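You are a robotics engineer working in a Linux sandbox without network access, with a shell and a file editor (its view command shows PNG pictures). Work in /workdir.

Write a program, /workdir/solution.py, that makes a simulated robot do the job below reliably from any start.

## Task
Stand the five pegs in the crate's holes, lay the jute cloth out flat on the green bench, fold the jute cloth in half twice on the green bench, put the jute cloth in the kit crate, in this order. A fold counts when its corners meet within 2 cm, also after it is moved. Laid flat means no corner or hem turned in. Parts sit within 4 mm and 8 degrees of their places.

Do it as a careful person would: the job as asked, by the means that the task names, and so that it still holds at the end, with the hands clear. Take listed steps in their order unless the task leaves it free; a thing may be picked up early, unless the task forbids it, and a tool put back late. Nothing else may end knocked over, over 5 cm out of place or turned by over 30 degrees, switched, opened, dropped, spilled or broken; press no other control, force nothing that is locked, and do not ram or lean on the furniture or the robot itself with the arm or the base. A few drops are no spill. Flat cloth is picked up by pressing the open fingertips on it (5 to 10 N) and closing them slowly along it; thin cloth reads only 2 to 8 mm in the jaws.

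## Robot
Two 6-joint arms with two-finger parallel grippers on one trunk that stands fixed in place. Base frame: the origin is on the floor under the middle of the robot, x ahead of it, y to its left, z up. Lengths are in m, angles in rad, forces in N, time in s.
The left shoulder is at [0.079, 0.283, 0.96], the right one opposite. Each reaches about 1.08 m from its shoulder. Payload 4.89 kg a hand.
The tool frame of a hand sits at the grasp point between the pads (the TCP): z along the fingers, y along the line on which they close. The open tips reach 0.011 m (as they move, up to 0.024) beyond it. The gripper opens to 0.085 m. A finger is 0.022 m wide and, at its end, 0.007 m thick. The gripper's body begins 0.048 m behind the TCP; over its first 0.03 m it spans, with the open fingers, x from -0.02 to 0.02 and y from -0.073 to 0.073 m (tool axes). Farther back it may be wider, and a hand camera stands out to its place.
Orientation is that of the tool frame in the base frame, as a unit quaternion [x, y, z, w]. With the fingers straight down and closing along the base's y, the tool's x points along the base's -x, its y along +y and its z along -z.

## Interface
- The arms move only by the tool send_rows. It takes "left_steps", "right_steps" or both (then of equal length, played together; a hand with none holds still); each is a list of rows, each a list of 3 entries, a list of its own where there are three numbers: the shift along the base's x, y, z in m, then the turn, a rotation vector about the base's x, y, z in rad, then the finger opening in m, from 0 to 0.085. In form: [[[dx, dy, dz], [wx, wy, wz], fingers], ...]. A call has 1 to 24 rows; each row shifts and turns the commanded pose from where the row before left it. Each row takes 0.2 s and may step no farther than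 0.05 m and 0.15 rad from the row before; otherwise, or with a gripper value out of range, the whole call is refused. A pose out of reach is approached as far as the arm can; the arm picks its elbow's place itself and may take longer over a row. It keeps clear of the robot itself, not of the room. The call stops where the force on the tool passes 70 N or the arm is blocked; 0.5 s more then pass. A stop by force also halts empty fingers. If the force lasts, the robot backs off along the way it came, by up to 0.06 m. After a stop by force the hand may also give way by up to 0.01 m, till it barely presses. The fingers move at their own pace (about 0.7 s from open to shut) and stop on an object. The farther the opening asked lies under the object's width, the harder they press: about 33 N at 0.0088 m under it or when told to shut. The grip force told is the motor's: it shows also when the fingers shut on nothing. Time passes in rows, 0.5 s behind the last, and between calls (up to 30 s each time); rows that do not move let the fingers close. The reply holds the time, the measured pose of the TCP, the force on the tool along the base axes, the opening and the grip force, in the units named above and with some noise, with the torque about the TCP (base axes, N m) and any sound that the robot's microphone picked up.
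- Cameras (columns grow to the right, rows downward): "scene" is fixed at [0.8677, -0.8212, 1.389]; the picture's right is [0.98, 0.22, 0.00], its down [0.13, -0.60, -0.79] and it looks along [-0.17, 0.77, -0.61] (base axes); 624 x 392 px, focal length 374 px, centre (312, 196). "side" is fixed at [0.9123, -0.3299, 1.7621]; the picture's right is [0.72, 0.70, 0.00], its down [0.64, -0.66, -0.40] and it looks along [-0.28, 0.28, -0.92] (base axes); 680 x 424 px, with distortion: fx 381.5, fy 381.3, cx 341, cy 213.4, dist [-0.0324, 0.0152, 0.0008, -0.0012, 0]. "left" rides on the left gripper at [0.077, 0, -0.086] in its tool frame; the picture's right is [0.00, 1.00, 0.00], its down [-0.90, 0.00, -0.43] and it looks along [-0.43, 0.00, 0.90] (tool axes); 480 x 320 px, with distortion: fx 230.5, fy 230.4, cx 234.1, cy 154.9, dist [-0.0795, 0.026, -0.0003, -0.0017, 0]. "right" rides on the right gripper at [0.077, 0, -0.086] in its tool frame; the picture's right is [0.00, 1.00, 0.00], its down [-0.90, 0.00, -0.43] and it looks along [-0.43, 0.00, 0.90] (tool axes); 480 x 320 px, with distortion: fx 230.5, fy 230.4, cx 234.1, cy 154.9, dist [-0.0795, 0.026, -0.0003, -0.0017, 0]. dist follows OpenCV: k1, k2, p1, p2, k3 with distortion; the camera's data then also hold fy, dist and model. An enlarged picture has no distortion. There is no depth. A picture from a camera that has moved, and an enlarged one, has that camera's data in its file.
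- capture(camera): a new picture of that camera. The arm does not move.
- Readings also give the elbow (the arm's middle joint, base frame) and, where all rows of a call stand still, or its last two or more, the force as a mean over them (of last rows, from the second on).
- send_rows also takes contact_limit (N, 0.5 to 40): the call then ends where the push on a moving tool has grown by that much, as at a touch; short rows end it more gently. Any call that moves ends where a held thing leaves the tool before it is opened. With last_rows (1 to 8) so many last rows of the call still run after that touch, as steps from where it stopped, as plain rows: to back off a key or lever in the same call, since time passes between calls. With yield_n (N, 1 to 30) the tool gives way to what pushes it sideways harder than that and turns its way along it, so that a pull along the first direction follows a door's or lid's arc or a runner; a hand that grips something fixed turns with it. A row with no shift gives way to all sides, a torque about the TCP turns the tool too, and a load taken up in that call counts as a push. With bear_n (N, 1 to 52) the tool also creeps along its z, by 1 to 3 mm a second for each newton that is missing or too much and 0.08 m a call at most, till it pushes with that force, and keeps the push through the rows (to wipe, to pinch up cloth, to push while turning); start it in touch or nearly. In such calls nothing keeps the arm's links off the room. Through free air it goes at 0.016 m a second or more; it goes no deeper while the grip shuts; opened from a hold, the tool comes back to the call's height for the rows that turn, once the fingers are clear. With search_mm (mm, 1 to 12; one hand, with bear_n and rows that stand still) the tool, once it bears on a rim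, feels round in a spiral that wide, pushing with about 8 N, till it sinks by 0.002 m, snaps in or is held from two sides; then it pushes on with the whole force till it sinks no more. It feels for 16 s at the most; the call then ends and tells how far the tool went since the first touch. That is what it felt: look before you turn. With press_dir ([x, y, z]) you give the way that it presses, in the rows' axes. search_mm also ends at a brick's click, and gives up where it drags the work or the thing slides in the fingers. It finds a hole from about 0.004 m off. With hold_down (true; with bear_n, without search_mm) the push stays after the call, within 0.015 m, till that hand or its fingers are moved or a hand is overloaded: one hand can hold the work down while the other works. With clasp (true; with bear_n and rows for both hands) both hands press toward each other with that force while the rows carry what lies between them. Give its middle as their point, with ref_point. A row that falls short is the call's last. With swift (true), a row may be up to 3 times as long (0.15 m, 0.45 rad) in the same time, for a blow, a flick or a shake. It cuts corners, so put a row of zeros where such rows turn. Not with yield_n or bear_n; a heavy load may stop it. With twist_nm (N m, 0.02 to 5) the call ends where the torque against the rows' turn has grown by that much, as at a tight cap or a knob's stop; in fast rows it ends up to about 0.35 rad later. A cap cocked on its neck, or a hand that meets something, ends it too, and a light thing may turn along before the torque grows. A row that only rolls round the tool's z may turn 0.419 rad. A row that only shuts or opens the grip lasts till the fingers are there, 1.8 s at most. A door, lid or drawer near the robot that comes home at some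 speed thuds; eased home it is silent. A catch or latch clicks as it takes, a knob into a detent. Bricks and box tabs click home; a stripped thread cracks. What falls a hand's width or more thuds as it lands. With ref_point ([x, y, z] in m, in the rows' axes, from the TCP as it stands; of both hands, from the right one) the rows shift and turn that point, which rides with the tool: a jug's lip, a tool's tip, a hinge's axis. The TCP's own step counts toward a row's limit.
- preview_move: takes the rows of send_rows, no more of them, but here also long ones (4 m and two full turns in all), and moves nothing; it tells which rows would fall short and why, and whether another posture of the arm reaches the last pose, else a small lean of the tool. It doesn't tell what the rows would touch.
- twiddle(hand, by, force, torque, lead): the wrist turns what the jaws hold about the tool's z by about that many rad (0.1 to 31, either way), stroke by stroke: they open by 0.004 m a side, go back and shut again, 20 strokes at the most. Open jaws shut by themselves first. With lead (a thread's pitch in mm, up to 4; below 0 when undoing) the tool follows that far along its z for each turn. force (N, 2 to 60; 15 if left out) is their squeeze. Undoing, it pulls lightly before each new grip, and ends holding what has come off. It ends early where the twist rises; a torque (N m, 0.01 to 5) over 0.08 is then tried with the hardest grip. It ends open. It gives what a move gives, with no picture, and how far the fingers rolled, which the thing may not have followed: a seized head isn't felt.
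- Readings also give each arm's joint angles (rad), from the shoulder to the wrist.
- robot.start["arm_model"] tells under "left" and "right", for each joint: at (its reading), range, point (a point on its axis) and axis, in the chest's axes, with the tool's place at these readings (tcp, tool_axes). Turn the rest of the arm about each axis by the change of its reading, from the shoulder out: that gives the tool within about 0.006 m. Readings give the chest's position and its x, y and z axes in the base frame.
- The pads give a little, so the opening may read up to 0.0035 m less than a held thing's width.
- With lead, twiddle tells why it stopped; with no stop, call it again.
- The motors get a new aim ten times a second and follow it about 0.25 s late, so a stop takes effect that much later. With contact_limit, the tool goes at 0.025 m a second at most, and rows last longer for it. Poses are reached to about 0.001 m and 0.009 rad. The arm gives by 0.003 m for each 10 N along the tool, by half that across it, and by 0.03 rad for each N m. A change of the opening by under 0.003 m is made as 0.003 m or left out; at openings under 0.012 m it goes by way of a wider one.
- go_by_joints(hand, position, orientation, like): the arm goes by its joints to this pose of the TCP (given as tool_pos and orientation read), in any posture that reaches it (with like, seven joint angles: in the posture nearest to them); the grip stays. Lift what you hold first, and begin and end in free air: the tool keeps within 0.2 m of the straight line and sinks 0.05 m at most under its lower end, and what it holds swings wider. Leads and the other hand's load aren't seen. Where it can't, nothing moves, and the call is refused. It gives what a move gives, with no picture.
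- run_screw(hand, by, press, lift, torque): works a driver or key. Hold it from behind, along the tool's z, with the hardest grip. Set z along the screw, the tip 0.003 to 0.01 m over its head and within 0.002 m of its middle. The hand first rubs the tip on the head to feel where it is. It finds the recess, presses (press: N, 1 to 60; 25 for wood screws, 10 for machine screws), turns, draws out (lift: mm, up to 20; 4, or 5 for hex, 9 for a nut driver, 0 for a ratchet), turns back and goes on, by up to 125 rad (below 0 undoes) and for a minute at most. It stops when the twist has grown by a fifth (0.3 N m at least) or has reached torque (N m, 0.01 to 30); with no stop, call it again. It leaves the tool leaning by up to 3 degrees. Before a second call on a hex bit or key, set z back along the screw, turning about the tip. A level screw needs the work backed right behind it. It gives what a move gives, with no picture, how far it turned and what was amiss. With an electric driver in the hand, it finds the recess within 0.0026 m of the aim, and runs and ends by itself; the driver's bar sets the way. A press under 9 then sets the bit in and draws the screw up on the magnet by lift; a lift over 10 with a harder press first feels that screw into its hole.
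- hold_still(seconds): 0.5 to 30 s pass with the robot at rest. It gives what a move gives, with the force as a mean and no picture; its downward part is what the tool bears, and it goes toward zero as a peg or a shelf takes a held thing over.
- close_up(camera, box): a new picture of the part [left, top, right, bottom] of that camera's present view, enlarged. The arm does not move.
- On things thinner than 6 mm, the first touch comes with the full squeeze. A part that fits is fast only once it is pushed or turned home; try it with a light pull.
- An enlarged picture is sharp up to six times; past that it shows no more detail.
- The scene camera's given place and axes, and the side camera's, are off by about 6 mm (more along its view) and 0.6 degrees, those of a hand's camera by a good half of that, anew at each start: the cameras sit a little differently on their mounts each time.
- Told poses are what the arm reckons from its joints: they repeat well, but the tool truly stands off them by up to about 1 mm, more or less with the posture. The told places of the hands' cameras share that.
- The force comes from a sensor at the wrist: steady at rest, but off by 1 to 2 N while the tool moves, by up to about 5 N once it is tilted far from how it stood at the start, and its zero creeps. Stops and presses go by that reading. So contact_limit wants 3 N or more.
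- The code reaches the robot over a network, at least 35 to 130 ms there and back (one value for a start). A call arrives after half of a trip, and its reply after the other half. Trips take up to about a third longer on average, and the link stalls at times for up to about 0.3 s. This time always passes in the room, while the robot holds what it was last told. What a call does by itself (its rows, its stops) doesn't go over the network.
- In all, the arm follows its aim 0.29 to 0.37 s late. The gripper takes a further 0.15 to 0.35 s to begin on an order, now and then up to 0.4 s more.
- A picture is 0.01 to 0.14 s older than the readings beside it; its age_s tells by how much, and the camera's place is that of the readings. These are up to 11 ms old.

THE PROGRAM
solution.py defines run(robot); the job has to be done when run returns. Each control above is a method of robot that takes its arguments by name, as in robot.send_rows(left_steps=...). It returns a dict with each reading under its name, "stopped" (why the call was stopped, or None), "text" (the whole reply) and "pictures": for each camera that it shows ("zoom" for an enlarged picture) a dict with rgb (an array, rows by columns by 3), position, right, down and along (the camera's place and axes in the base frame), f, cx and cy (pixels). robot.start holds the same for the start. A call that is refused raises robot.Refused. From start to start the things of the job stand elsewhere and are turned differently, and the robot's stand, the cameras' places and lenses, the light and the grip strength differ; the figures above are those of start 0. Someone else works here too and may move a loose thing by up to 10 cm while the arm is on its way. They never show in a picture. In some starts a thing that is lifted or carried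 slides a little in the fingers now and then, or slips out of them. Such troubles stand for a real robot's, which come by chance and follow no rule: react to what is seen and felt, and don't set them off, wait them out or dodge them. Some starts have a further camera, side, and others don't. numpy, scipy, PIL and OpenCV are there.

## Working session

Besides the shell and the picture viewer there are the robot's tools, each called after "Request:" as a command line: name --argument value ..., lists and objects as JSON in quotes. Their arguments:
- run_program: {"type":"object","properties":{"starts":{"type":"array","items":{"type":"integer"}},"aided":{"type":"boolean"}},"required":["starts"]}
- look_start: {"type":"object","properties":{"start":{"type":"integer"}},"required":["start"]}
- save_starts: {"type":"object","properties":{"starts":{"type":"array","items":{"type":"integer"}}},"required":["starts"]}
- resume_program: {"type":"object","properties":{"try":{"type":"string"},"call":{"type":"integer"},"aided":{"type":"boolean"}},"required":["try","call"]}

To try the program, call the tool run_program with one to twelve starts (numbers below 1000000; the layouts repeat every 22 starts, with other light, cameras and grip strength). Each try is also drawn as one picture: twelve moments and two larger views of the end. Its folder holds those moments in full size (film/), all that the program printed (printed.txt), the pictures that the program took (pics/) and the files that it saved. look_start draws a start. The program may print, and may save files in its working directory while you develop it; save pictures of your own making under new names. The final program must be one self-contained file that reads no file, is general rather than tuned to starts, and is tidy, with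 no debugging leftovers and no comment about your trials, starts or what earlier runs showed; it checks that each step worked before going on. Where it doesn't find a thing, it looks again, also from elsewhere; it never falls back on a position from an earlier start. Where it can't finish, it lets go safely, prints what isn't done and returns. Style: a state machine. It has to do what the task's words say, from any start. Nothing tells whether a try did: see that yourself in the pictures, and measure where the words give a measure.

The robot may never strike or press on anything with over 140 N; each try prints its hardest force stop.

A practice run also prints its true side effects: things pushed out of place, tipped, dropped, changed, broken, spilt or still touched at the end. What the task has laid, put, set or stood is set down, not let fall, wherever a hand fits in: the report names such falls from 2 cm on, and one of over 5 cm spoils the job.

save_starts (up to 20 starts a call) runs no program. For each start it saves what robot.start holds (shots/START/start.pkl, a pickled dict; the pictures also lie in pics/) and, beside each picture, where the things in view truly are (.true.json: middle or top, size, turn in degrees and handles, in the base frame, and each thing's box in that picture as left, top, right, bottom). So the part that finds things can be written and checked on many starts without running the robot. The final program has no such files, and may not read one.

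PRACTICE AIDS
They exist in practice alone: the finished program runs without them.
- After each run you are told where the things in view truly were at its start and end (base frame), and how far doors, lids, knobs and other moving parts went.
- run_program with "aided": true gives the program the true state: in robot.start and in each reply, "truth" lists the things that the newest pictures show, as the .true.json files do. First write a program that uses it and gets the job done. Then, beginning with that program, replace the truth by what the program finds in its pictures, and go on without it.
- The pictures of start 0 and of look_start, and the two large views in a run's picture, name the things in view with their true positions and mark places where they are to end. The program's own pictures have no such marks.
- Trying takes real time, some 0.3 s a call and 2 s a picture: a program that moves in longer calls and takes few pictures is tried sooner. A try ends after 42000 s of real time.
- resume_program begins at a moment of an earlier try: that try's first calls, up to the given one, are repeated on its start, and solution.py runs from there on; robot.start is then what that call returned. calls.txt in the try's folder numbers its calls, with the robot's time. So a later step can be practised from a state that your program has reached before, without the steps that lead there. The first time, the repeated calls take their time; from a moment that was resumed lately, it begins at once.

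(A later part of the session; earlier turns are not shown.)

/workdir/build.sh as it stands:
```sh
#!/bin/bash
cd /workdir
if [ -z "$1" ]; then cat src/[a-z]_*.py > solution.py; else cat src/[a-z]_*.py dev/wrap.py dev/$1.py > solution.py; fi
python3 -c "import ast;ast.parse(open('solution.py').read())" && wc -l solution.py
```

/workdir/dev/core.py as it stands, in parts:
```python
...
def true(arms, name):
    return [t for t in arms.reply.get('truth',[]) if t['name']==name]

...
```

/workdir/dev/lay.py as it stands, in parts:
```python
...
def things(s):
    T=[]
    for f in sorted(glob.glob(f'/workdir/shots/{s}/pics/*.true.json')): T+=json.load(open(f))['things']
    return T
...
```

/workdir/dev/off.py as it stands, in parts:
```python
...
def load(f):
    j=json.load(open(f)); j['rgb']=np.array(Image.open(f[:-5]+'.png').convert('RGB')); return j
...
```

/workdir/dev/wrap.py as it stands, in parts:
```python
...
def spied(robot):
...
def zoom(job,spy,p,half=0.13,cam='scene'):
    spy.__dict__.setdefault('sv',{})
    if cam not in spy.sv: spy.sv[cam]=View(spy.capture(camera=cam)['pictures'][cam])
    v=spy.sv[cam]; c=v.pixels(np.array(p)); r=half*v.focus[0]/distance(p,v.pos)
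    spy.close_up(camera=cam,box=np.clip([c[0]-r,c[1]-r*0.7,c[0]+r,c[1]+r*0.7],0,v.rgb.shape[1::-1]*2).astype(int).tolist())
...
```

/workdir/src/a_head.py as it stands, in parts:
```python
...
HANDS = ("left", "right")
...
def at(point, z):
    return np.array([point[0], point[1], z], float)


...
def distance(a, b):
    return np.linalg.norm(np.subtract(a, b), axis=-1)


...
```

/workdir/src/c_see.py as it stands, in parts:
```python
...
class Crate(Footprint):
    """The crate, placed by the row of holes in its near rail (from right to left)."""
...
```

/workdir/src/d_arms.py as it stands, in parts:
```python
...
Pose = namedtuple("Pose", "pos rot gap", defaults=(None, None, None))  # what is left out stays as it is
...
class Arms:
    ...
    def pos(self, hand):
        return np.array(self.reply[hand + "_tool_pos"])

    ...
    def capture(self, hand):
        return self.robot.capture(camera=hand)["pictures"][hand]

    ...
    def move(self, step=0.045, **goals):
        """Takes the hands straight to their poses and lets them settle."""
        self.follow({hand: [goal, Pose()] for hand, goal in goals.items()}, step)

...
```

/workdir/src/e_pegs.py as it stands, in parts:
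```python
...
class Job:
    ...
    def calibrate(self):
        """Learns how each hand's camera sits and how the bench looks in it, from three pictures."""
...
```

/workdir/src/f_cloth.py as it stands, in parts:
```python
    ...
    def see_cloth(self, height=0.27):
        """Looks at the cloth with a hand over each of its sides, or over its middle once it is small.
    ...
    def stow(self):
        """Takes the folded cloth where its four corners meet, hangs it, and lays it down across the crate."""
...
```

Request:
run_program --starts '[290,291,292,293,294,295,296,297,298,299,300,301]'

```text
start 290: the program ran to its end; ended at 406 s after 242 calls; force stops 0; side effects: none; picture: runs/101_start290/film.png
truly, at the start (base frame, m): ground peg middle [0.696, 0.211, 0.798], turned -74.0 degrees; ground peg middle [0.718, 0.267, 0.798], turned -74.0 degrees; ground peg middle [0.765, 0.231, 0.798], turned -74.0 degrees; ground peg middle [0.787, 0.287, 0.798], turned -74.0 degrees; ground peg middle [0.835, 0.25, 0.798], turned -74.0 degrees; jute cloth middle [0.855, 0.004, 0.743], its own corners [[0.744, 0.189, 0.741], [0.679, -0.149, 0.742], [0.729, -0.056, 0.742], [0.867, 0.072, 0.744]], 56% lying open; green bench top [0.86, -0.01, 0.74], turned -90.0 degrees; kit crate top [0.839, -0.37, 0.745], turned -90.0 degrees; peg block middle [0.759, 0.257, 0.757], turned -74.0 degrees; kit crate middle [0.82, -0.37, 0.76], turned -90.0 degrees
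truly, at the end (base frame, m): ground peg middle [0.674, -0.464, 0.798], turned 124.0 degrees; ground peg middle [0.674, -0.32, 0.798], turned 120.0 degrees; ground peg middle [0.675, -0.416, 0.798], turned 121.0 degrees; ground peg middle [0.675, -0.274, 0.798], turned 115.0 degrees; ground peg middle [0.674, -0.368, 0.798], turned 118.0 degrees; jute cloth middle [0.83, -0.363, 0.75], its own corners [[0.74, -0.457, 0.755], [0.74, -0.461, 0.746], [0.738, -0.461, 0.748], [0.734, -0.451, 0.748]], 26% lying open; green bench top [0.86, -0.01, 0.74], turned -90.0 degrees; kit crate top [0.837, -0.369, 0.745], turned -90.0 degrees; kit crate middle [0.818, -0.369, 0.76], turned -90.0 degrees; peg block middle [0.759, 0.256, 0.757], turned -74.0 degrees

start 291: the program ran to its end; ended at 426 s after 242 calls; force stops 0; side effects: none; picture: runs/101_start291/film.png
truly, at the start (base frame, m): ground peg middle [0.826, 0.277, 0.798], turned -58.0 degrees; ground peg middle [0.83, 0.336, 0.798], turned -58.0 degrees; ground peg middle [0.887, 0.315, 0.798], turned -58.0 degrees; ground peg middle [0.891, 0.375, 0.798], turned -58.0 degrees; ground peg middle [0.947, 0.354, 0.798], turned -58.0 degrees; jute cloth middle [0.862, -0.003, 0.744], its own corners [[0.682, 0.116, 0.741], [0.769, -0.217, 0.742], [0.774, -0.111, 0.742], [0.843, 0.064, 0.743]], 56% lying open; green bench top [0.86, -0.01, 0.74], turned -90.0 degrees; kit crate top [0.839, -0.37, 0.745], turned -90.0 degrees; peg block middle [0.874, 0.338, 0.757], turned -58.0 degrees
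truly, at the end (base frame, m): ground peg middle [0.674, -0.465, 0.798], turned 135.0 degrees; ground peg middle [0.672, -0.37, 0.798], turned 131.0 degrees; ground peg middle [0.672, -0.418, 0.798], turned 132.0 degrees; ground peg middle [0.671, -0.274, 0.798], turned 130.0 degrees; ground peg middle [0.672, -0.322, 0.798], turned 130.0 degrees; jute cloth middle [0.831, -0.363, 0.75], its own corners [[0.735, -0.46, 0.752], [0.733, -0.45, 0.746], [0.734, -0.45, 0.748], [0.732, -0.456, 0.751]], 26% lying open; green bench top [0.86, -0.01, 0.74], turned -90.0 degrees; kit crate top [0.835, -0.37, 0.745], turned -90.0 degrees; kit crate middle [0.815, -0.37, 0.76], turned -90.0 degrees; peg block middle [0.874, 0.338, 0.757], turned -58.0 degrees

start 292: the program ran to its end; ended at 427 s after 241 calls; force stops 0; side effects: none; picture: runs/101_start292/film.png
truly, at the start (base frame, m): ground peg middle [0.727, 0.25, 0.798], turned -82.0 degrees; ground peg middle [0.756, 0.302, 0.798], turned -82.0 degrees; ground peg middle [0.798, 0.26, 0.798], turned -82.0 degrees; ground peg middle [0.827, 0.312, 0.798], turned -82.0 degrees; ground peg middle [0.869, 0.27, 0.798], turned -82.0 degrees; jute cloth middle [0.789, -0.07, 0.744], its own corners [[0.647, 0.092, 0.741], [0.644, -0.252, 0.742], [0.676, -0.152, 0.742], [0.788, -0.001, 0.743]], 55% lying open; green bench top [0.86, -0.06, 0.74], turned -90.0 degrees; kit crate top [0.839, -0.42, 0.745], turned -90.0 degrees; peg block middle [0.796, 0.286, 0.757], turned -82.0 degrees; kit crate middle [0.82, -0.42, 0.76], turned -90.0 degrees
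truly, at the end (base frame, m): ground peg middle [0.676, -0.516, 0.798], turned 111.0 degrees; ground peg middle [0.678, -0.372, 0.798], turned 107.0 degrees; ground peg middle [0.676, -0.468, 0.798], turned 109.0 degrees; ground peg middle [0.678, -0.324, 0.798], turned 106.0 degrees; ground peg middle [0.678, -0.42, 0.798], turned 108.0 degrees; jute cloth middle [0.839, -0.419, 0.75], its own corners [[0.743, -0.509, 0.755], [0.74, -0.511, 0.746], [0.74, -0.512, 0.748], [0.742, -0.502, 0.749]], 26% lying open; green bench top [0.86, -0.06, 0.74], turned -90.0 degrees; kit crate top [0.839, -0.42, 0.745], turned -90.0 degrees; kit crate middle [0.819, -0.42, 0.76], turned -90.0 degrees; peg block middle [0.796, 0.286, 0.757], turned -82.0 degrees

start 293: the program ran to its end; ended at 423 s after 241 calls; force stops 0; side effects: none; picture: runs/101_start293/film.png
truly, at the start (base frame, m): ground peg middle [0.733, 0.233, 0.798], turned -69.0 degrees; ground peg middle [0.75, 0.291, 0.798], turned -69.0 degrees; ground peg middle [0.801, 0.259, 0.798], turned -69.0 degrees; ground peg middle [0.818, 0.316, 0.798], turned -69.0 degrees; ground peg middle [0.868, 0.284, 0.798], turned -69.0 degrees; jute cloth middle [0.833, -0.041, 0.744], its own corners [[0.707, 0.133, 0.741], [0.672, -0.209, 0.742], [0.713, -0.113, 0.742], [0.837, 0.03, 0.744]], 55% lying open; green bench top [0.86, -0.01, 0.74], turned -90.0 degrees; kit crate top [0.839, -0.37, 0.745], turned -90.0 degrees; kit crate middle [0.82, -0.37, 0.76], turned -90.0 degrees; peg block middle [0.793, 0.284, 0.757], turned -69.0 degrees
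truly, at the end (base frame, m): ground peg middle [0.672, -0.466, 0.798], turned 131.0 degrees; ground peg middle [0.674, -0.321, 0.798], turned 122.0 degrees; ground peg middle [0.674, -0.417, 0.798], turned 124.0 degrees; ground peg middle [0.674, -0.275, 0.798], turned 119.0 degrees; ground peg middle [0.674, -0.371, 0.798], turned 127.0 degrees; jute cloth middle [0.825, -0.363, 0.75], its own corners [[0.732, -0.463, 0.751], [0.723, -0.449, 0.746], [0.723, -0.445, 0.748], [0.732, -0.452, 0.75]], 26% lying open; green bench top [0.86, -0.01, 0.74], turned -90.0 degrees; kit crate top [0.835, -0.371, 0.745], turned -90.0 degrees; kit crate middle [0.816, -0.37, 0.76], turned -90.0 degrees; peg block middle [0.793, 0.284, 0.757], turned -69.0 degrees

start 294: the program ran to its end; ended at 414 s after 241 calls; force stops 0; side effects: none; picture: runs/101_start294/film.png
truly, at the start (base frame, m): ground peg middle [0.704, 0.307, 0.798], turned -78.0 degrees; ground peg middle [0.729, 0.361, 0.798], turned -78.0 degrees; ground peg middle [0.774, 0.322, 0.798], turned -78.0 degrees; ground peg middle [0.799, 0.377, 0.798], turned -78.0 degrees; ground peg middle [0.844, 0.337, 0.798], turned -78.0 degrees; jute cloth middle [0.816, 0.126, 0.743], its own corners [[0.658, 0.272, 0.741], [0.693, -0.07, 0.742], [0.714, 0.032, 0.742], [0.806, 0.196, 0.743]], 55% lying open; green bench top [0.86, 0.09, 0.74], turned -90.0 degrees; kit crate top [0.839, -0.27, 0.745], turned -90.0 degrees; kit crate middle [0.82, -0.27, 0.76], turned -90.0 degrees
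truly, at the end (base frame, m): ground peg middle [0.676, -0.318, 0.798], turned 112.0 degrees; ground peg middle [0.676, -0.222, 0.798], turned 107.0 degrees; ground peg middle [0.676, -0.365, 0.798], turned 110.0 degrees; ground peg middle [0.676, -0.174, 0.798], turned 106.0 degrees; ground peg middle [0.678, -0.27, 0.798], turned 108.0 degrees; jute cloth middle [0.838, -0.273, 0.752], its own corners [[0.739, -0.358, 0.752], [0.733, -0.353, 0.746], [0.735, -0.355, 0.747], [0.735, -0.352, 0.749]], 24% lying open; green bench top [0.86, 0.09, 0.74], turned -90.0 degrees; kit crate top [0.839, -0.27, 0.745], turned -90.0 degrees; kit crate middle [0.819, -0.27, 0.76], turned -90.0 degrees; peg block middle [0.77, 0.348, 0.757], turned -78.0 degrees

start 295: the program ran to its end; ended at 411 s after 241 calls; force stops 0; side effects: none; picture: runs/101_start295/film.png
truly, at the start (base frame, m): ground peg middle [0.807, 0.277, 0.798], turned -63.0 degrees; ground peg middle [0.818, 0.336, 0.798], turned -63.0 degrees; ground peg middle [0.872, 0.309, 0.798], turned -63.0 degrees; ground peg middle [0.882, 0.368, 0.798], turned -63.0 degrees; ground peg middle [0.936, 0.341, 0.798], turned -63.0 degrees; jute cloth middle [0.826, 0.1, 0.744], its own corners [[0.692, 0.269, 0.742], [0.674, -0.075, 0.742], [0.71, 0.023, 0.742], [0.827, 0.17, 0.743]], 55% lying open; green bench top [0.86, 0.04, 0.74], turned -90.0 degrees; kit crate top [0.839, -0.32, 0.745], turned -90.0 degrees; kit crate middle [0.82, -0.32, 0.76], turned -90.0 degrees
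truly, at the end (base frame, m): ground peg middle [0.678, -0.416, 0.798], turned 134.0 degrees; ground peg middle [0.676, -0.32, 0.798], turned 132.0 degrees; ground peg middle [0.678, -0.369, 0.798], turned 126.0 degrees; ground peg middle [0.675, -0.224, 0.798], turned 130.0 degrees; ground peg middle [0.676, -0.272, 0.798], turned 126.0 degrees; jute cloth middle [0.848, -0.324, 0.75], its own corners [[0.751, -0.408, 0.754], [0.738, -0.412, 0.746], [0.738, -0.41, 0.749], [0.751, -0.405, 0.75]], 27% lying open; green bench top [0.86, 0.04, 0.74], turned -90.0 degrees; kit crate top [0.839, -0.32, 0.745], turned -90.0 degrees; kit crate middle [0.819, -0.32, 0.76], turned -90.0 degrees; peg block middle [0.861, 0.334, 0.757], turned -63.0 degrees

start 296: the program ran to its end; ended at 415 s after 241 calls; force stops 0; side effects: none; picture: runs/101_start296/film.png
truly, at the start (base frame, m): ground peg middle [0.715, 0.261, 0.798], turned -109.0 degrees; ground peg middle [0.764, 0.295, 0.798], turned -109.0 degrees; ground peg middle [0.783, 0.238, 0.798], turned -109.0 degrees; ground peg middle [0.832, 0.272, 0.798], turned -109.0 degrees; ground peg middle [0.851, 0.215, 0.798], turned -109.0 degrees; jute cloth middle [0.838, 0.038, 0.744], its own corners [[0.709, 0.209, 0.741], [0.681, -0.134, 0.742], [0.72, -0.035, 0.742], [0.841, 0.108, 0.744]], 55% lying open; green bench top [0.86, -0.01, 0.74], turned -90.0 degrees; kit crate top [0.839, -0.37, 0.745], turned -90.0 degrees; peg block middle [0.793, 0.262, 0.757], turned -109.0 degrees; kit crate middle [0.82, -0.37, 0.76], turned -90.0 degrees
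truly, at the end (base frame, m): ground peg middle [0.674, -0.37, 0.798], turned 85.0 degrees; ground peg middle [0.674, -0.274, 0.798], turned 80.0 degrees; ground peg middle [0.674, -0.418, 0.798], turned 86.0 degrees; ground peg middle [0.674, -0.323, 0.798], turned 81.0 degrees; ground peg middle [0.674, -0.467, 0.798], turned 86.0 degrees; jute cloth middle [0.838, -0.377, 0.752], its own corners [[0.738, -0.457, 0.753], [0.734, -0.463, 0.746], [0.732, -0.462, 0.747], [0.732, -0.456, 0.749]], 25% lying open; green bench top [0.86, -0.01, 0.74], turned -90.0 degrees; kit crate top [0.837, -0.37, 0.745], turned -90.0 degrees; kit crate middle [0.817, -0.37, 0.76], turned -90.0 degrees; peg block middle [0.793, 0.262, 0.757], turned -109.0 degrees

start 297: the program ran to its end; ended at 409 s after 242 calls; force stops 0; side effects: none; picture: runs/101_start297/film.png
truly, at the start (base frame, m): ground peg middle [0.672, 0.226, 0.798], turned -91.0 degrees; ground peg middle [0.709, 0.274, 0.798], turned -91.0 degrees; ground peg middle [0.744, 0.225, 0.798], turned -91.0 degrees; ground peg middle [0.781, 0.273, 0.798], turned -91.0 degrees; ground peg middle [0.816, 0.224, 0.798], turned -91.0 degrees; jute cloth middle [0.852, 0.002, 0.743], its own corners [[0.751, 0.191, 0.741], [0.67, -0.143, 0.742], [0.725, -0.054, 0.742], [0.866, 0.072, 0.743]], 56% lying open; green bench top [0.86, -0.01, 0.74], turned -90.0 degrees; kit crate top [0.839, -0.37, 0.745], turned -90.0 degrees; peg block middle [0.746, 0.252, 0.757], turned -91.0 degrees; kit crate middle [0.82, -0.37, 0.76], turned -90.0 degrees
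truly, at the end (base frame, m): ground peg middle [0.676, -0.37, 0.798], turned 106.0 degrees; ground peg middle [0.676, -0.274, 0.798], turned 103.0 degrees; ground peg middle [0.676, -0.418, 0.798], turned 105.0 degrees; ground peg middle [0.675, -0.322, 0.798], turned 102.0 degrees; ground peg middle [0.676, -0.466, 0.798], turned 105.0 degrees; jute cloth middle [0.838, -0.37, 0.75], its own corners [[0.741, -0.461, 0.752], [0.742, -0.458, 0.746], [0.739, -0.458, 0.747], [0.736, -0.458, 0.749]], 26% lying open; green bench top [0.86, -0.01, 0.74], turned -90.0 degrees; kit crate top [0.839, -0.37, 0.745], turned -90.0 degrees; kit crate middle [0.819, -0.37, 0.76], turned -90.0 degrees; peg block middle [0.746, 0.252, 0.757], turned -91.0 degrees

start 298: the program ran to its end; ended at 429 s after 242 calls; force stops 0; side effects: none; picture: runs/101_start298/film.png
truly, at the start (base frame, m): ground peg middle [0.817, 0.242, 0.798], turned -97.0 degrees; ground peg middle [0.859, 0.285, 0.798], turned -97.0 degrees; ground peg middle [0.889, 0.233, 0.798], turned -97.0 degrees; ground peg middle [0.931, 0.276, 0.798], turned -97.0 degrees; ground peg middle [0.96, 0.224, 0.798], turned -97.0 degrees; jute cloth middle [0.861, -0.03, 0.743], its own corners [[0.694, 0.107, 0.741], [0.747, -0.233, 0.742], [0.763, -0.129, 0.742], [0.847, 0.04, 0.743]], 55% lying open; green bench top [0.86, -0.01, 0.74], turned -90.0 degrees; kit crate top [0.839, -0.37, 0.745], turned -90.0 degrees; kit crate middle [0.82, -0.37, 0.76], turned -90.0 degrees
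truly, at the end (base frame, m): ground peg middle [0.677, -0.466, 0.798], turned 105.0 degrees; ground peg middle [0.675, -0.323, 0.798], turned 99.0 degrees; ground peg middle [0.676, -0.418, 0.798], turned 96.0 degrees; ground peg middle [0.675, -0.274, 0.798], turned 93.0 degrees; ground peg middle [0.674, -0.37, 0.798], turned 109.0 degrees; jute cloth middle [0.831, -0.37, 0.75], its own corners [[0.739, -0.462, 0.752], [0.733, -0.458, 0.746], [0.733, -0.458, 0.748], [0.73, -0.456, 0.751]], 25% lying open; green bench top [0.86, -0.01, 0.74], turned -90.0 degrees; kit crate top [0.837, -0.37, 0.745], turned -90.0 degrees; kit crate middle [0.818, -0.37, 0.76], turned -90.0 degrees; peg block middle [0.894, 0.259, 0.757], turned -97.0 degrees

start 299: the program ran to its end; ended at 416 s after 241 calls; force stops 0; side effects: none; picture: runs/101_start299/film.png
truly, at the start (base frame, m): ground peg middle [0.676, 0.286, 0.798], turned -95.0 degrees; ground peg middle [0.717, 0.33, 0.798], turned -95.0 degrees; ground peg middle [0.748, 0.279, 0.798], turned -95.0 degrees; ground peg middle [0.788, 0.324, 0.798], turned -95.0 degrees; ground peg middle [0.82, 0.273, 0.798], turned -95.0 degrees; jute cloth middle [0.822, -0.031, 0.743], its own corners [[0.682, 0.133, 0.741], [0.675, -0.211, 0.742], [0.708, -0.111, 0.742], [0.823, 0.039, 0.743]], 55% lying open; green bench top [0.86, -0.01, 0.74], turned -90.0 degrees; kit crate top [0.839, -0.37, 0.745], turned -90.0 degrees; kit crate middle [0.82, -0.37, 0.76], turned -90.0 degrees; peg block middle [0.752, 0.306, 0.757], turned -95.0 degrees
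truly, at the end (base frame, m): ground peg middle [0.676, -0.37, 0.798], turned 104.0 degrees; ground peg middle [0.676, -0.273, 0.798], turned 98.0 degrees; ground peg middle [0.675, -0.418, 0.798], turned 98.0 degrees; ground peg middle [0.677, -0.322, 0.798], turned 103.0 degrees; ground peg middle [0.676, -0.466, 0.798], turned 104.0 degrees; jute cloth middle [0.832, -0.371, 0.75], its own corners [[0.74, -0.466, 0.753], [0.734, -0.464, 0.746], [0.734, -0.46, 0.748], [0.74, -0.461, 0.749]], 26% lying open; green bench top [0.86, -0.01, 0.74], turned -90.0 degrees; kit crate top [0.838, -0.37, 0.745], turned -90.0 degrees; kit crate middle [0.819, -0.37, 0.76], turned -90.0 degrees; peg block middle [0.752, 0.306, 0.757], turned -95.0 degrees

start 300: the program ran to its end; ended at 421 s after 241 calls; force stops 0; side effects: none; picture: runs/101_start300/film.png
truly, at the start (base frame, m): ground peg middle [0.74, 0.243, 0.798], turned -95.0 degrees; ground peg middle [0.78, 0.288, 0.798], turned -95.0 degrees; ground peg middle [0.812, 0.237, 0.798], turned -95.0 degrees; ground peg middle [0.852, 0.282, 0.798], turned -95.0 degrees; ground peg middle [0.884, 0.231, 0.798], turned -95.0 degrees; jute cloth middle [0.746, -0.001, 0.743], its own corners [[0.603, 0.159, 0.741], [0.603, -0.185, 0.742], [0.635, -0.084, 0.742], [0.745, 0.069, 0.743]], 54% lying open; green bench top [0.86, -0.01, 0.74], turned -90.0 degrees; kit crate top [0.839, -0.37, 0.745], turned -90.0 degrees; peg block middle [0.816, 0.264, 0.757], turned -95.0 degrees; kit crate middle [0.82, -0.37, 0.76], turned -90.0 degrees
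truly, at the end (base frame, m): ground peg middle [0.675, -0.37, 0.798], turned 101.0 degrees; ground peg middle [0.676, -0.275, 0.798], turned 97.0 degrees; ground peg middle [0.675, -0.466, 0.798], turned 101.0 degrees; ground peg middle [0.675, -0.322, 0.798], turned 96.0 degrees; ground peg middle [0.676, -0.417, 0.798], turned 100.0 degrees; jute cloth middle [0.828, -0.362, 0.75], its own corners [[0.744, -0.463, 0.752], [0.732, -0.456, 0.746], [0.733, -0.454, 0.748], [0.743, -0.459, 0.75]], 26% lying open; green bench top [0.86, -0.01, 0.74], turned -90.0 degrees; kit crate top [0.838, -0.37, 0.745], turned -90.0 degrees; kit crate middle [0.818, -0.37, 0.76], turned -90.0 degrees; peg block middle [0.816, 0.264, 0.757], turned -95.0 degrees

start 301: the program ran to its end; ended at 434 s after 241 calls; force stops 0; side effects: none; picture: runs/101_start301/film.png
truly, at the start (base frame, m): ground peg middle [0.672, 0.214, 0.798], turned -54.0 degrees; ground peg middle [0.673, 0.274, 0.798], turned -54.0 degrees; ground peg middle [0.73, 0.256, 0.798], turned -54.0 degrees; ground peg middle [0.731, 0.316, 0.798], turned -54.0 degrees; ground peg middle [0.789, 0.298, 0.798], turned -54.0 degrees; jute cloth middle [0.811, 0.038, 0.744], its own corners [[0.633, 0.159, 0.741], [0.718, -0.175, 0.742], [0.724, -0.069, 0.742], [0.791, 0.107, 0.743]], 56% lying open; green bench top [0.86, -0.01, 0.74], turned -90.0 degrees; kit crate top [0.839, -0.37, 0.745], turned -90.0 degrees; kit crate middle [0.82, -0.37, 0.76], turned -90.0 degrees; peg block middle [0.716, 0.279, 0.757], turned -54.0 degrees
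truly, at the end (base frame, m): ground peg middle [0.674, -0.418, 0.798], turned 144.0 degrees; ground peg middle [0.676, -0.321, 0.798], turned 138.0 degrees; ground peg middle [0.673, -0.465, 0.798], turned 139.0 degrees; ground peg middle [0.674, -0.273, 0.798], turned 132.0 degrees; ground peg middle [0.673, -0.369, 0.798], turned 135.0 degrees; jute cloth middle [0.844, -0.379, 0.754], its own corners [[0.738, -0.451, 0.753], [0.739, -0.462, 0.746], [0.736, -0.459, 0.748], [0.735, -0.45, 0.748]], 24% lying open; green bench top [0.86, -0.01, 0.74], turned -90.0 degrees; kit crate top [0.837, -0.369, 0.745], turned -90.0 degrees; kit crate middle [0.817, -0.369, 0.76], turned -90.0 degrees; peg block middle [0.716, 0.279, 0.757], turned -54.0 degrees
```

```bash
cd /workdir && cat > dev/rs.py <<'E'
def rebuilt(robot):
    job,spy=spied(robot); A=job.arms
    A.move(**{h:Pose(at(A.pos(h),1.02)) for h in HANDS})
    job.calibrate(); spy.capture(camera='scene')
    T=spy.truth; k=[t for t in T if t['name']=='kit crate' and 'centre' in t]
    k=k[0]['centre'] if k else np.add([t for t in T if t['name']=='kit crate'][0]['top'],(-0.019,0,0))
    job.top=0.739; job.crate=Crate(np.array([[k[0]-0.143,k[1]+0.048*(i-2),0.779] for i in range(5)]))
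    job.front=0.586 if k[0]<0.84 else 0.636
    job.drawn=[np.array([0.7+0.1*i,k[1]+0.62+0.03*i*i,0.84]) for i in range(3)]
    return job,spy
def gaps(spy):
    C=np.array(spy.things('jute cloth')[0]['own_corners'])*1000
    d=lambda v:'%+d%+d%+d'%tuple(np.round(v))
    return '%d[%s|%s]'%(max(distance(a,b) for a,b in combinations(C,2)),d((C[0]+C[3]-C[1]-C[2])/2),d(C[0]-C[3]))
E
cat dev/rs.py > dev/r_st4.py; cat >> dev/r_st4.py <<'E'
def run(robot):
    job,spy=rebuilt(robot); A=job.arms; job.folds=2
    job.see_cloth(); out=[gaps(spy)]
    follow=A.follow
    def fol(*a,**k):
        r=follow(*a,**k)
        if spy.things('jute cloth') and gaps(spy)!=out[-1].split(':')[-1]: out.append(f'{spy.n}:'+gaps(spy))
        return r
    A.follow=fol
    job.stow(); print(' '.join(out)); zoom(job,spy,job.crate.floor,0.16)
E
./build.sh r_st4; python3 -c "
import json;T=json.load(open(__import__('glob').glob('/workdir/shots/1/pics/*scene*.true.json')[0]));T=T if isinstance(T,list) else T['things'];print([list(t) for t in T if t['name']=='kit crate'])"
```

```text
1301 solution.py
[['name', 'top', 'size', 'yaw']]
```

Request:
resume_program --try "101_start293" --call 225 --aided true

```text
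start 293: the program ran to its end; ended at 429 s after 29 calls; force stops 0; side effects: none; picture: runs/102_start293/film.png
truly, at the start (base frame, m): ground peg middle [0.733, 0.233, 0.798], turned -69.0 degrees; ground peg middle [0.75, 0.291, 0.798], turned -69.0 degrees; ground peg middle [0.801, 0.259, 0.798], turned -69.0 degrees; ground peg middle [0.818, 0.316, 0.798], turned -69.0 degrees; ground peg middle [0.868, 0.284, 0.798], turned -69.0 degrees; jute cloth middle [0.833, -0.041, 0.744], its own corners [[0.707, 0.133, 0.741], [0.672, -0.209, 0.742], [0.713, -0.113, 0.742], [0.837, 0.03, 0.744]], 55% lying open; green bench top [0.86, -0.01, 0.74], turned -90.0 degrees; kit crate top [0.839, -0.37, 0.745], turned -90.0 degrees; kit crate middle [0.82, -0.37, 0.76], turned -90.0 degrees; peg block middle [0.793, 0.284, 0.757], turned -69.0 degrees
truly, at the end (base frame, m): ground peg middle [0.672, -0.466, 0.798], turned 131.0 degrees; ground peg middle [0.674, -0.321, 0.798], turned 122.0 degrees; ground peg middle [0.674, -0.417, 0.798], turned 124.0 degrees; ground peg middle [0.674, -0.275, 0.798], turned 119.0 degrees; ground peg middle [0.674, -0.371, 0.798], turned 127.0 degrees; jute cloth middle [0.829, -0.367, 0.753], its own corners [[0.735, -0.464, 0.751], [0.725, -0.449, 0.746], [0.727, -0.448, 0.748], [0.736, -0.453, 0.75]], 25% lying open; green bench top [0.86, -0.01, 0.74], turned -90.0 degrees; kit crate top [0.835, -0.371, 0.745], turned -90.0 degrees; kit crate middle [0.816, -0.37, 0.76], turned -90.0 degrees; peg block middle [0.793, 0.284, 0.757], turned -69.0 degrees
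15[+4+0+3|-1-15-4] 14:15[+3+0+2|-2-15-2] 15:17[+4+0+11|-3-17+0] 16:15[+1-2+11|-2-14-5] 22:15[+2-2-1|-2-14-5] 23:16[+2-6+1|-2-16+1] 25:16[+2-6-2|+0-16+1] 26:16[+2-6-3|+0-16+1] 27:18[+10-10+4|-1-11+1]
```

```bash
cd /workdir && ./build.sh && md5sum solution.py && ls runs | tail -12 && for d in runs/095_* runs/101_*; do ls $d | head -3; md5sum $d/solution.py 2>/dev/null; done; wc -l solution.py; ls src dev; cat build.sh
```

```text
1226 solution.py
e9670612c1dafc3ef3e0500e5fc7480d  solution.py
101_start291
101_start292
101_start293
101_start294
101_start295
101_start296
101_start297
101_start298
101_start299
101_start300
101_start301
102_start293
calls.txt
film
film.png
e9670612c1dafc3ef3e0500e5fc7480d  runs/095_start266/solution.py
calls.txt
film
film.png
e9670612c1dafc3ef3e0500e5fc7480d  runs/095_start267/solution.py
calls.txt
film
film.png
e9670612c1dafc3ef3e0500e5fc7480d  runs/095_start268/solution.py
calls.txt
film
film.png
e9670612c1dafc3ef3e0500e5fc7480d  runs/095_start269/solution.py
calls.txt
film
film.png
e9670612c1dafc3ef3e0500e5fc7480d  runs/095_start270/solution.py
calls.txt
film
film.png
e9670612c1dafc3ef3e0500e5fc7480d  runs/095_start271/solution.py
calls.txt
film
film.png
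e9670612c1dafc3ef3e0500e5fc7480d  runs/095_start272/solution.py
calls.txt
film
film.png
e9670612c1dafc3ef3e0500e5fc7480d  runs/095_start273/solution.py
calls.txt
film
film.png
e9670612c1dafc3ef3e0500e5fc7480d  runs/095_start274/solution.py
calls.txt
film
film.png
e9670612c1dafc3ef3e0500e5fc7480d  runs/095_start275/solution.py
calls.txt
film
film.png
e9670612c1dafc3ef3e0500e5fc7480d  runs/095_start276/solution.py
calls.txt
film
film.png
e9670612c1dafc3ef3e0500e5fc7480d  runs/095_start277/solution.py
calls.txt
film
film.png
e9670612c1dafc3ef3e0500e5fc7480d  runs/101_start290/solution.py
calls.txt
film
film.png
e9670612c1dafc3ef3e0500e5fc7480d  runs/101_start291/solution.py
calls.txt
film
film.png
e9670612c1dafc3ef3e0500e5fc7480d  runs/101_start292/solution.py
calls.txt
film
film.png
e9670612c1dafc3ef3e0500e5fc7480d  runs/101_start293/solution.py
calls.txt
film
film.png
e9670612c1dafc3ef3e0500e5fc7480d  runs/101_start294/solution.py
calls.txt
film
film.png
e9670612c1dafc3ef3e0500e5fc7480d  runs/101_start295/solution.py
calls.txt
film
film.png
e9670612c1dafc3ef3e0500e5fc7480d  runs/101_start296/solution.py
calls.txt
film
film.png
e9670612c1dafc3ef3e0500e5fc7480d  runs/101_start297/solution.py
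calls.txt
film
film.png
e9670612c1dafc3ef3e0500e5fc7480d  runs/101_start298/solution.py
calls.txt
film
film.png
e9670612c1dafc3ef3e0500e5fc7480d  runs/101_start299/solution.py
calls.txt
film
film.png
e9670612c1dafc3ef3e0500e5fc7480d  runs/101_start300/solution.py
calls.txt
film
film.png
e9670612c1dafc3ef3e0500e5fc7480d  runs/101_start301/solution.py
1226 solution.py
dev:
an5.py
base.py
cl1.py
cl2.py
cl3.py
cl4.py
core.py
cs.py
e1.py
e10.py
e2.py
e3.py
e4.py
e5.py
e6.py
e7.py
e8.py
e9.py
ed.py
ends.py
f1.py
f2.py
fp.py
fp_gen.py
h.py
hd.py
ho.py
keys.py
kin.py
last.sh
last3.sh
lay.py
lg.py
mkres.py
mont.py
o1.py
o2.py
o3.py
o4.py
o5.py
of.py
off.py
p0.py
p1.py
p2.py
pc.py
pp.py
q.py
r_all.py
r_cap.py
r_cf.py
r_edge.py
r_f2.py
r_f3.py
r_f4.py
r_fault.py
r_l.py
r_l2.py
r_look2.py
r_n.py
r_pegs3.py
r_pegs4.py
r_rel.py
r_sl.py
r_slip.py
r_st.py
r_st2.py
r_st3.py
r_st4.py
r_t.py
r_t2.py
r_tent.py
r_tent2.py
r_v.py
r_z.py
reach.py
rs.py
sheet.py
show2.py
showlog.py
slides.py
slips.py
summ.py
summ2.py
v.sh
view.py
wrap.py
z2.py
zm.sh
zn.sh
zr.py
zz.sh

src:
a_head.py
b_view.py
c_see.py
d_arms.py
e_pegs.py
f_cloth.py
g_run.py
#!/bin/bash
cd /workdir
if [ -z "$1" ]; then cat src/[a-z]_*.py > solution.py; else cat src/[a-z]_*.py dev/wrap.py dev/$1.py > solution.py; fi
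python3 -c "import ast;ast.parse(open('solution.py').read())" && wc -l solution.py
```

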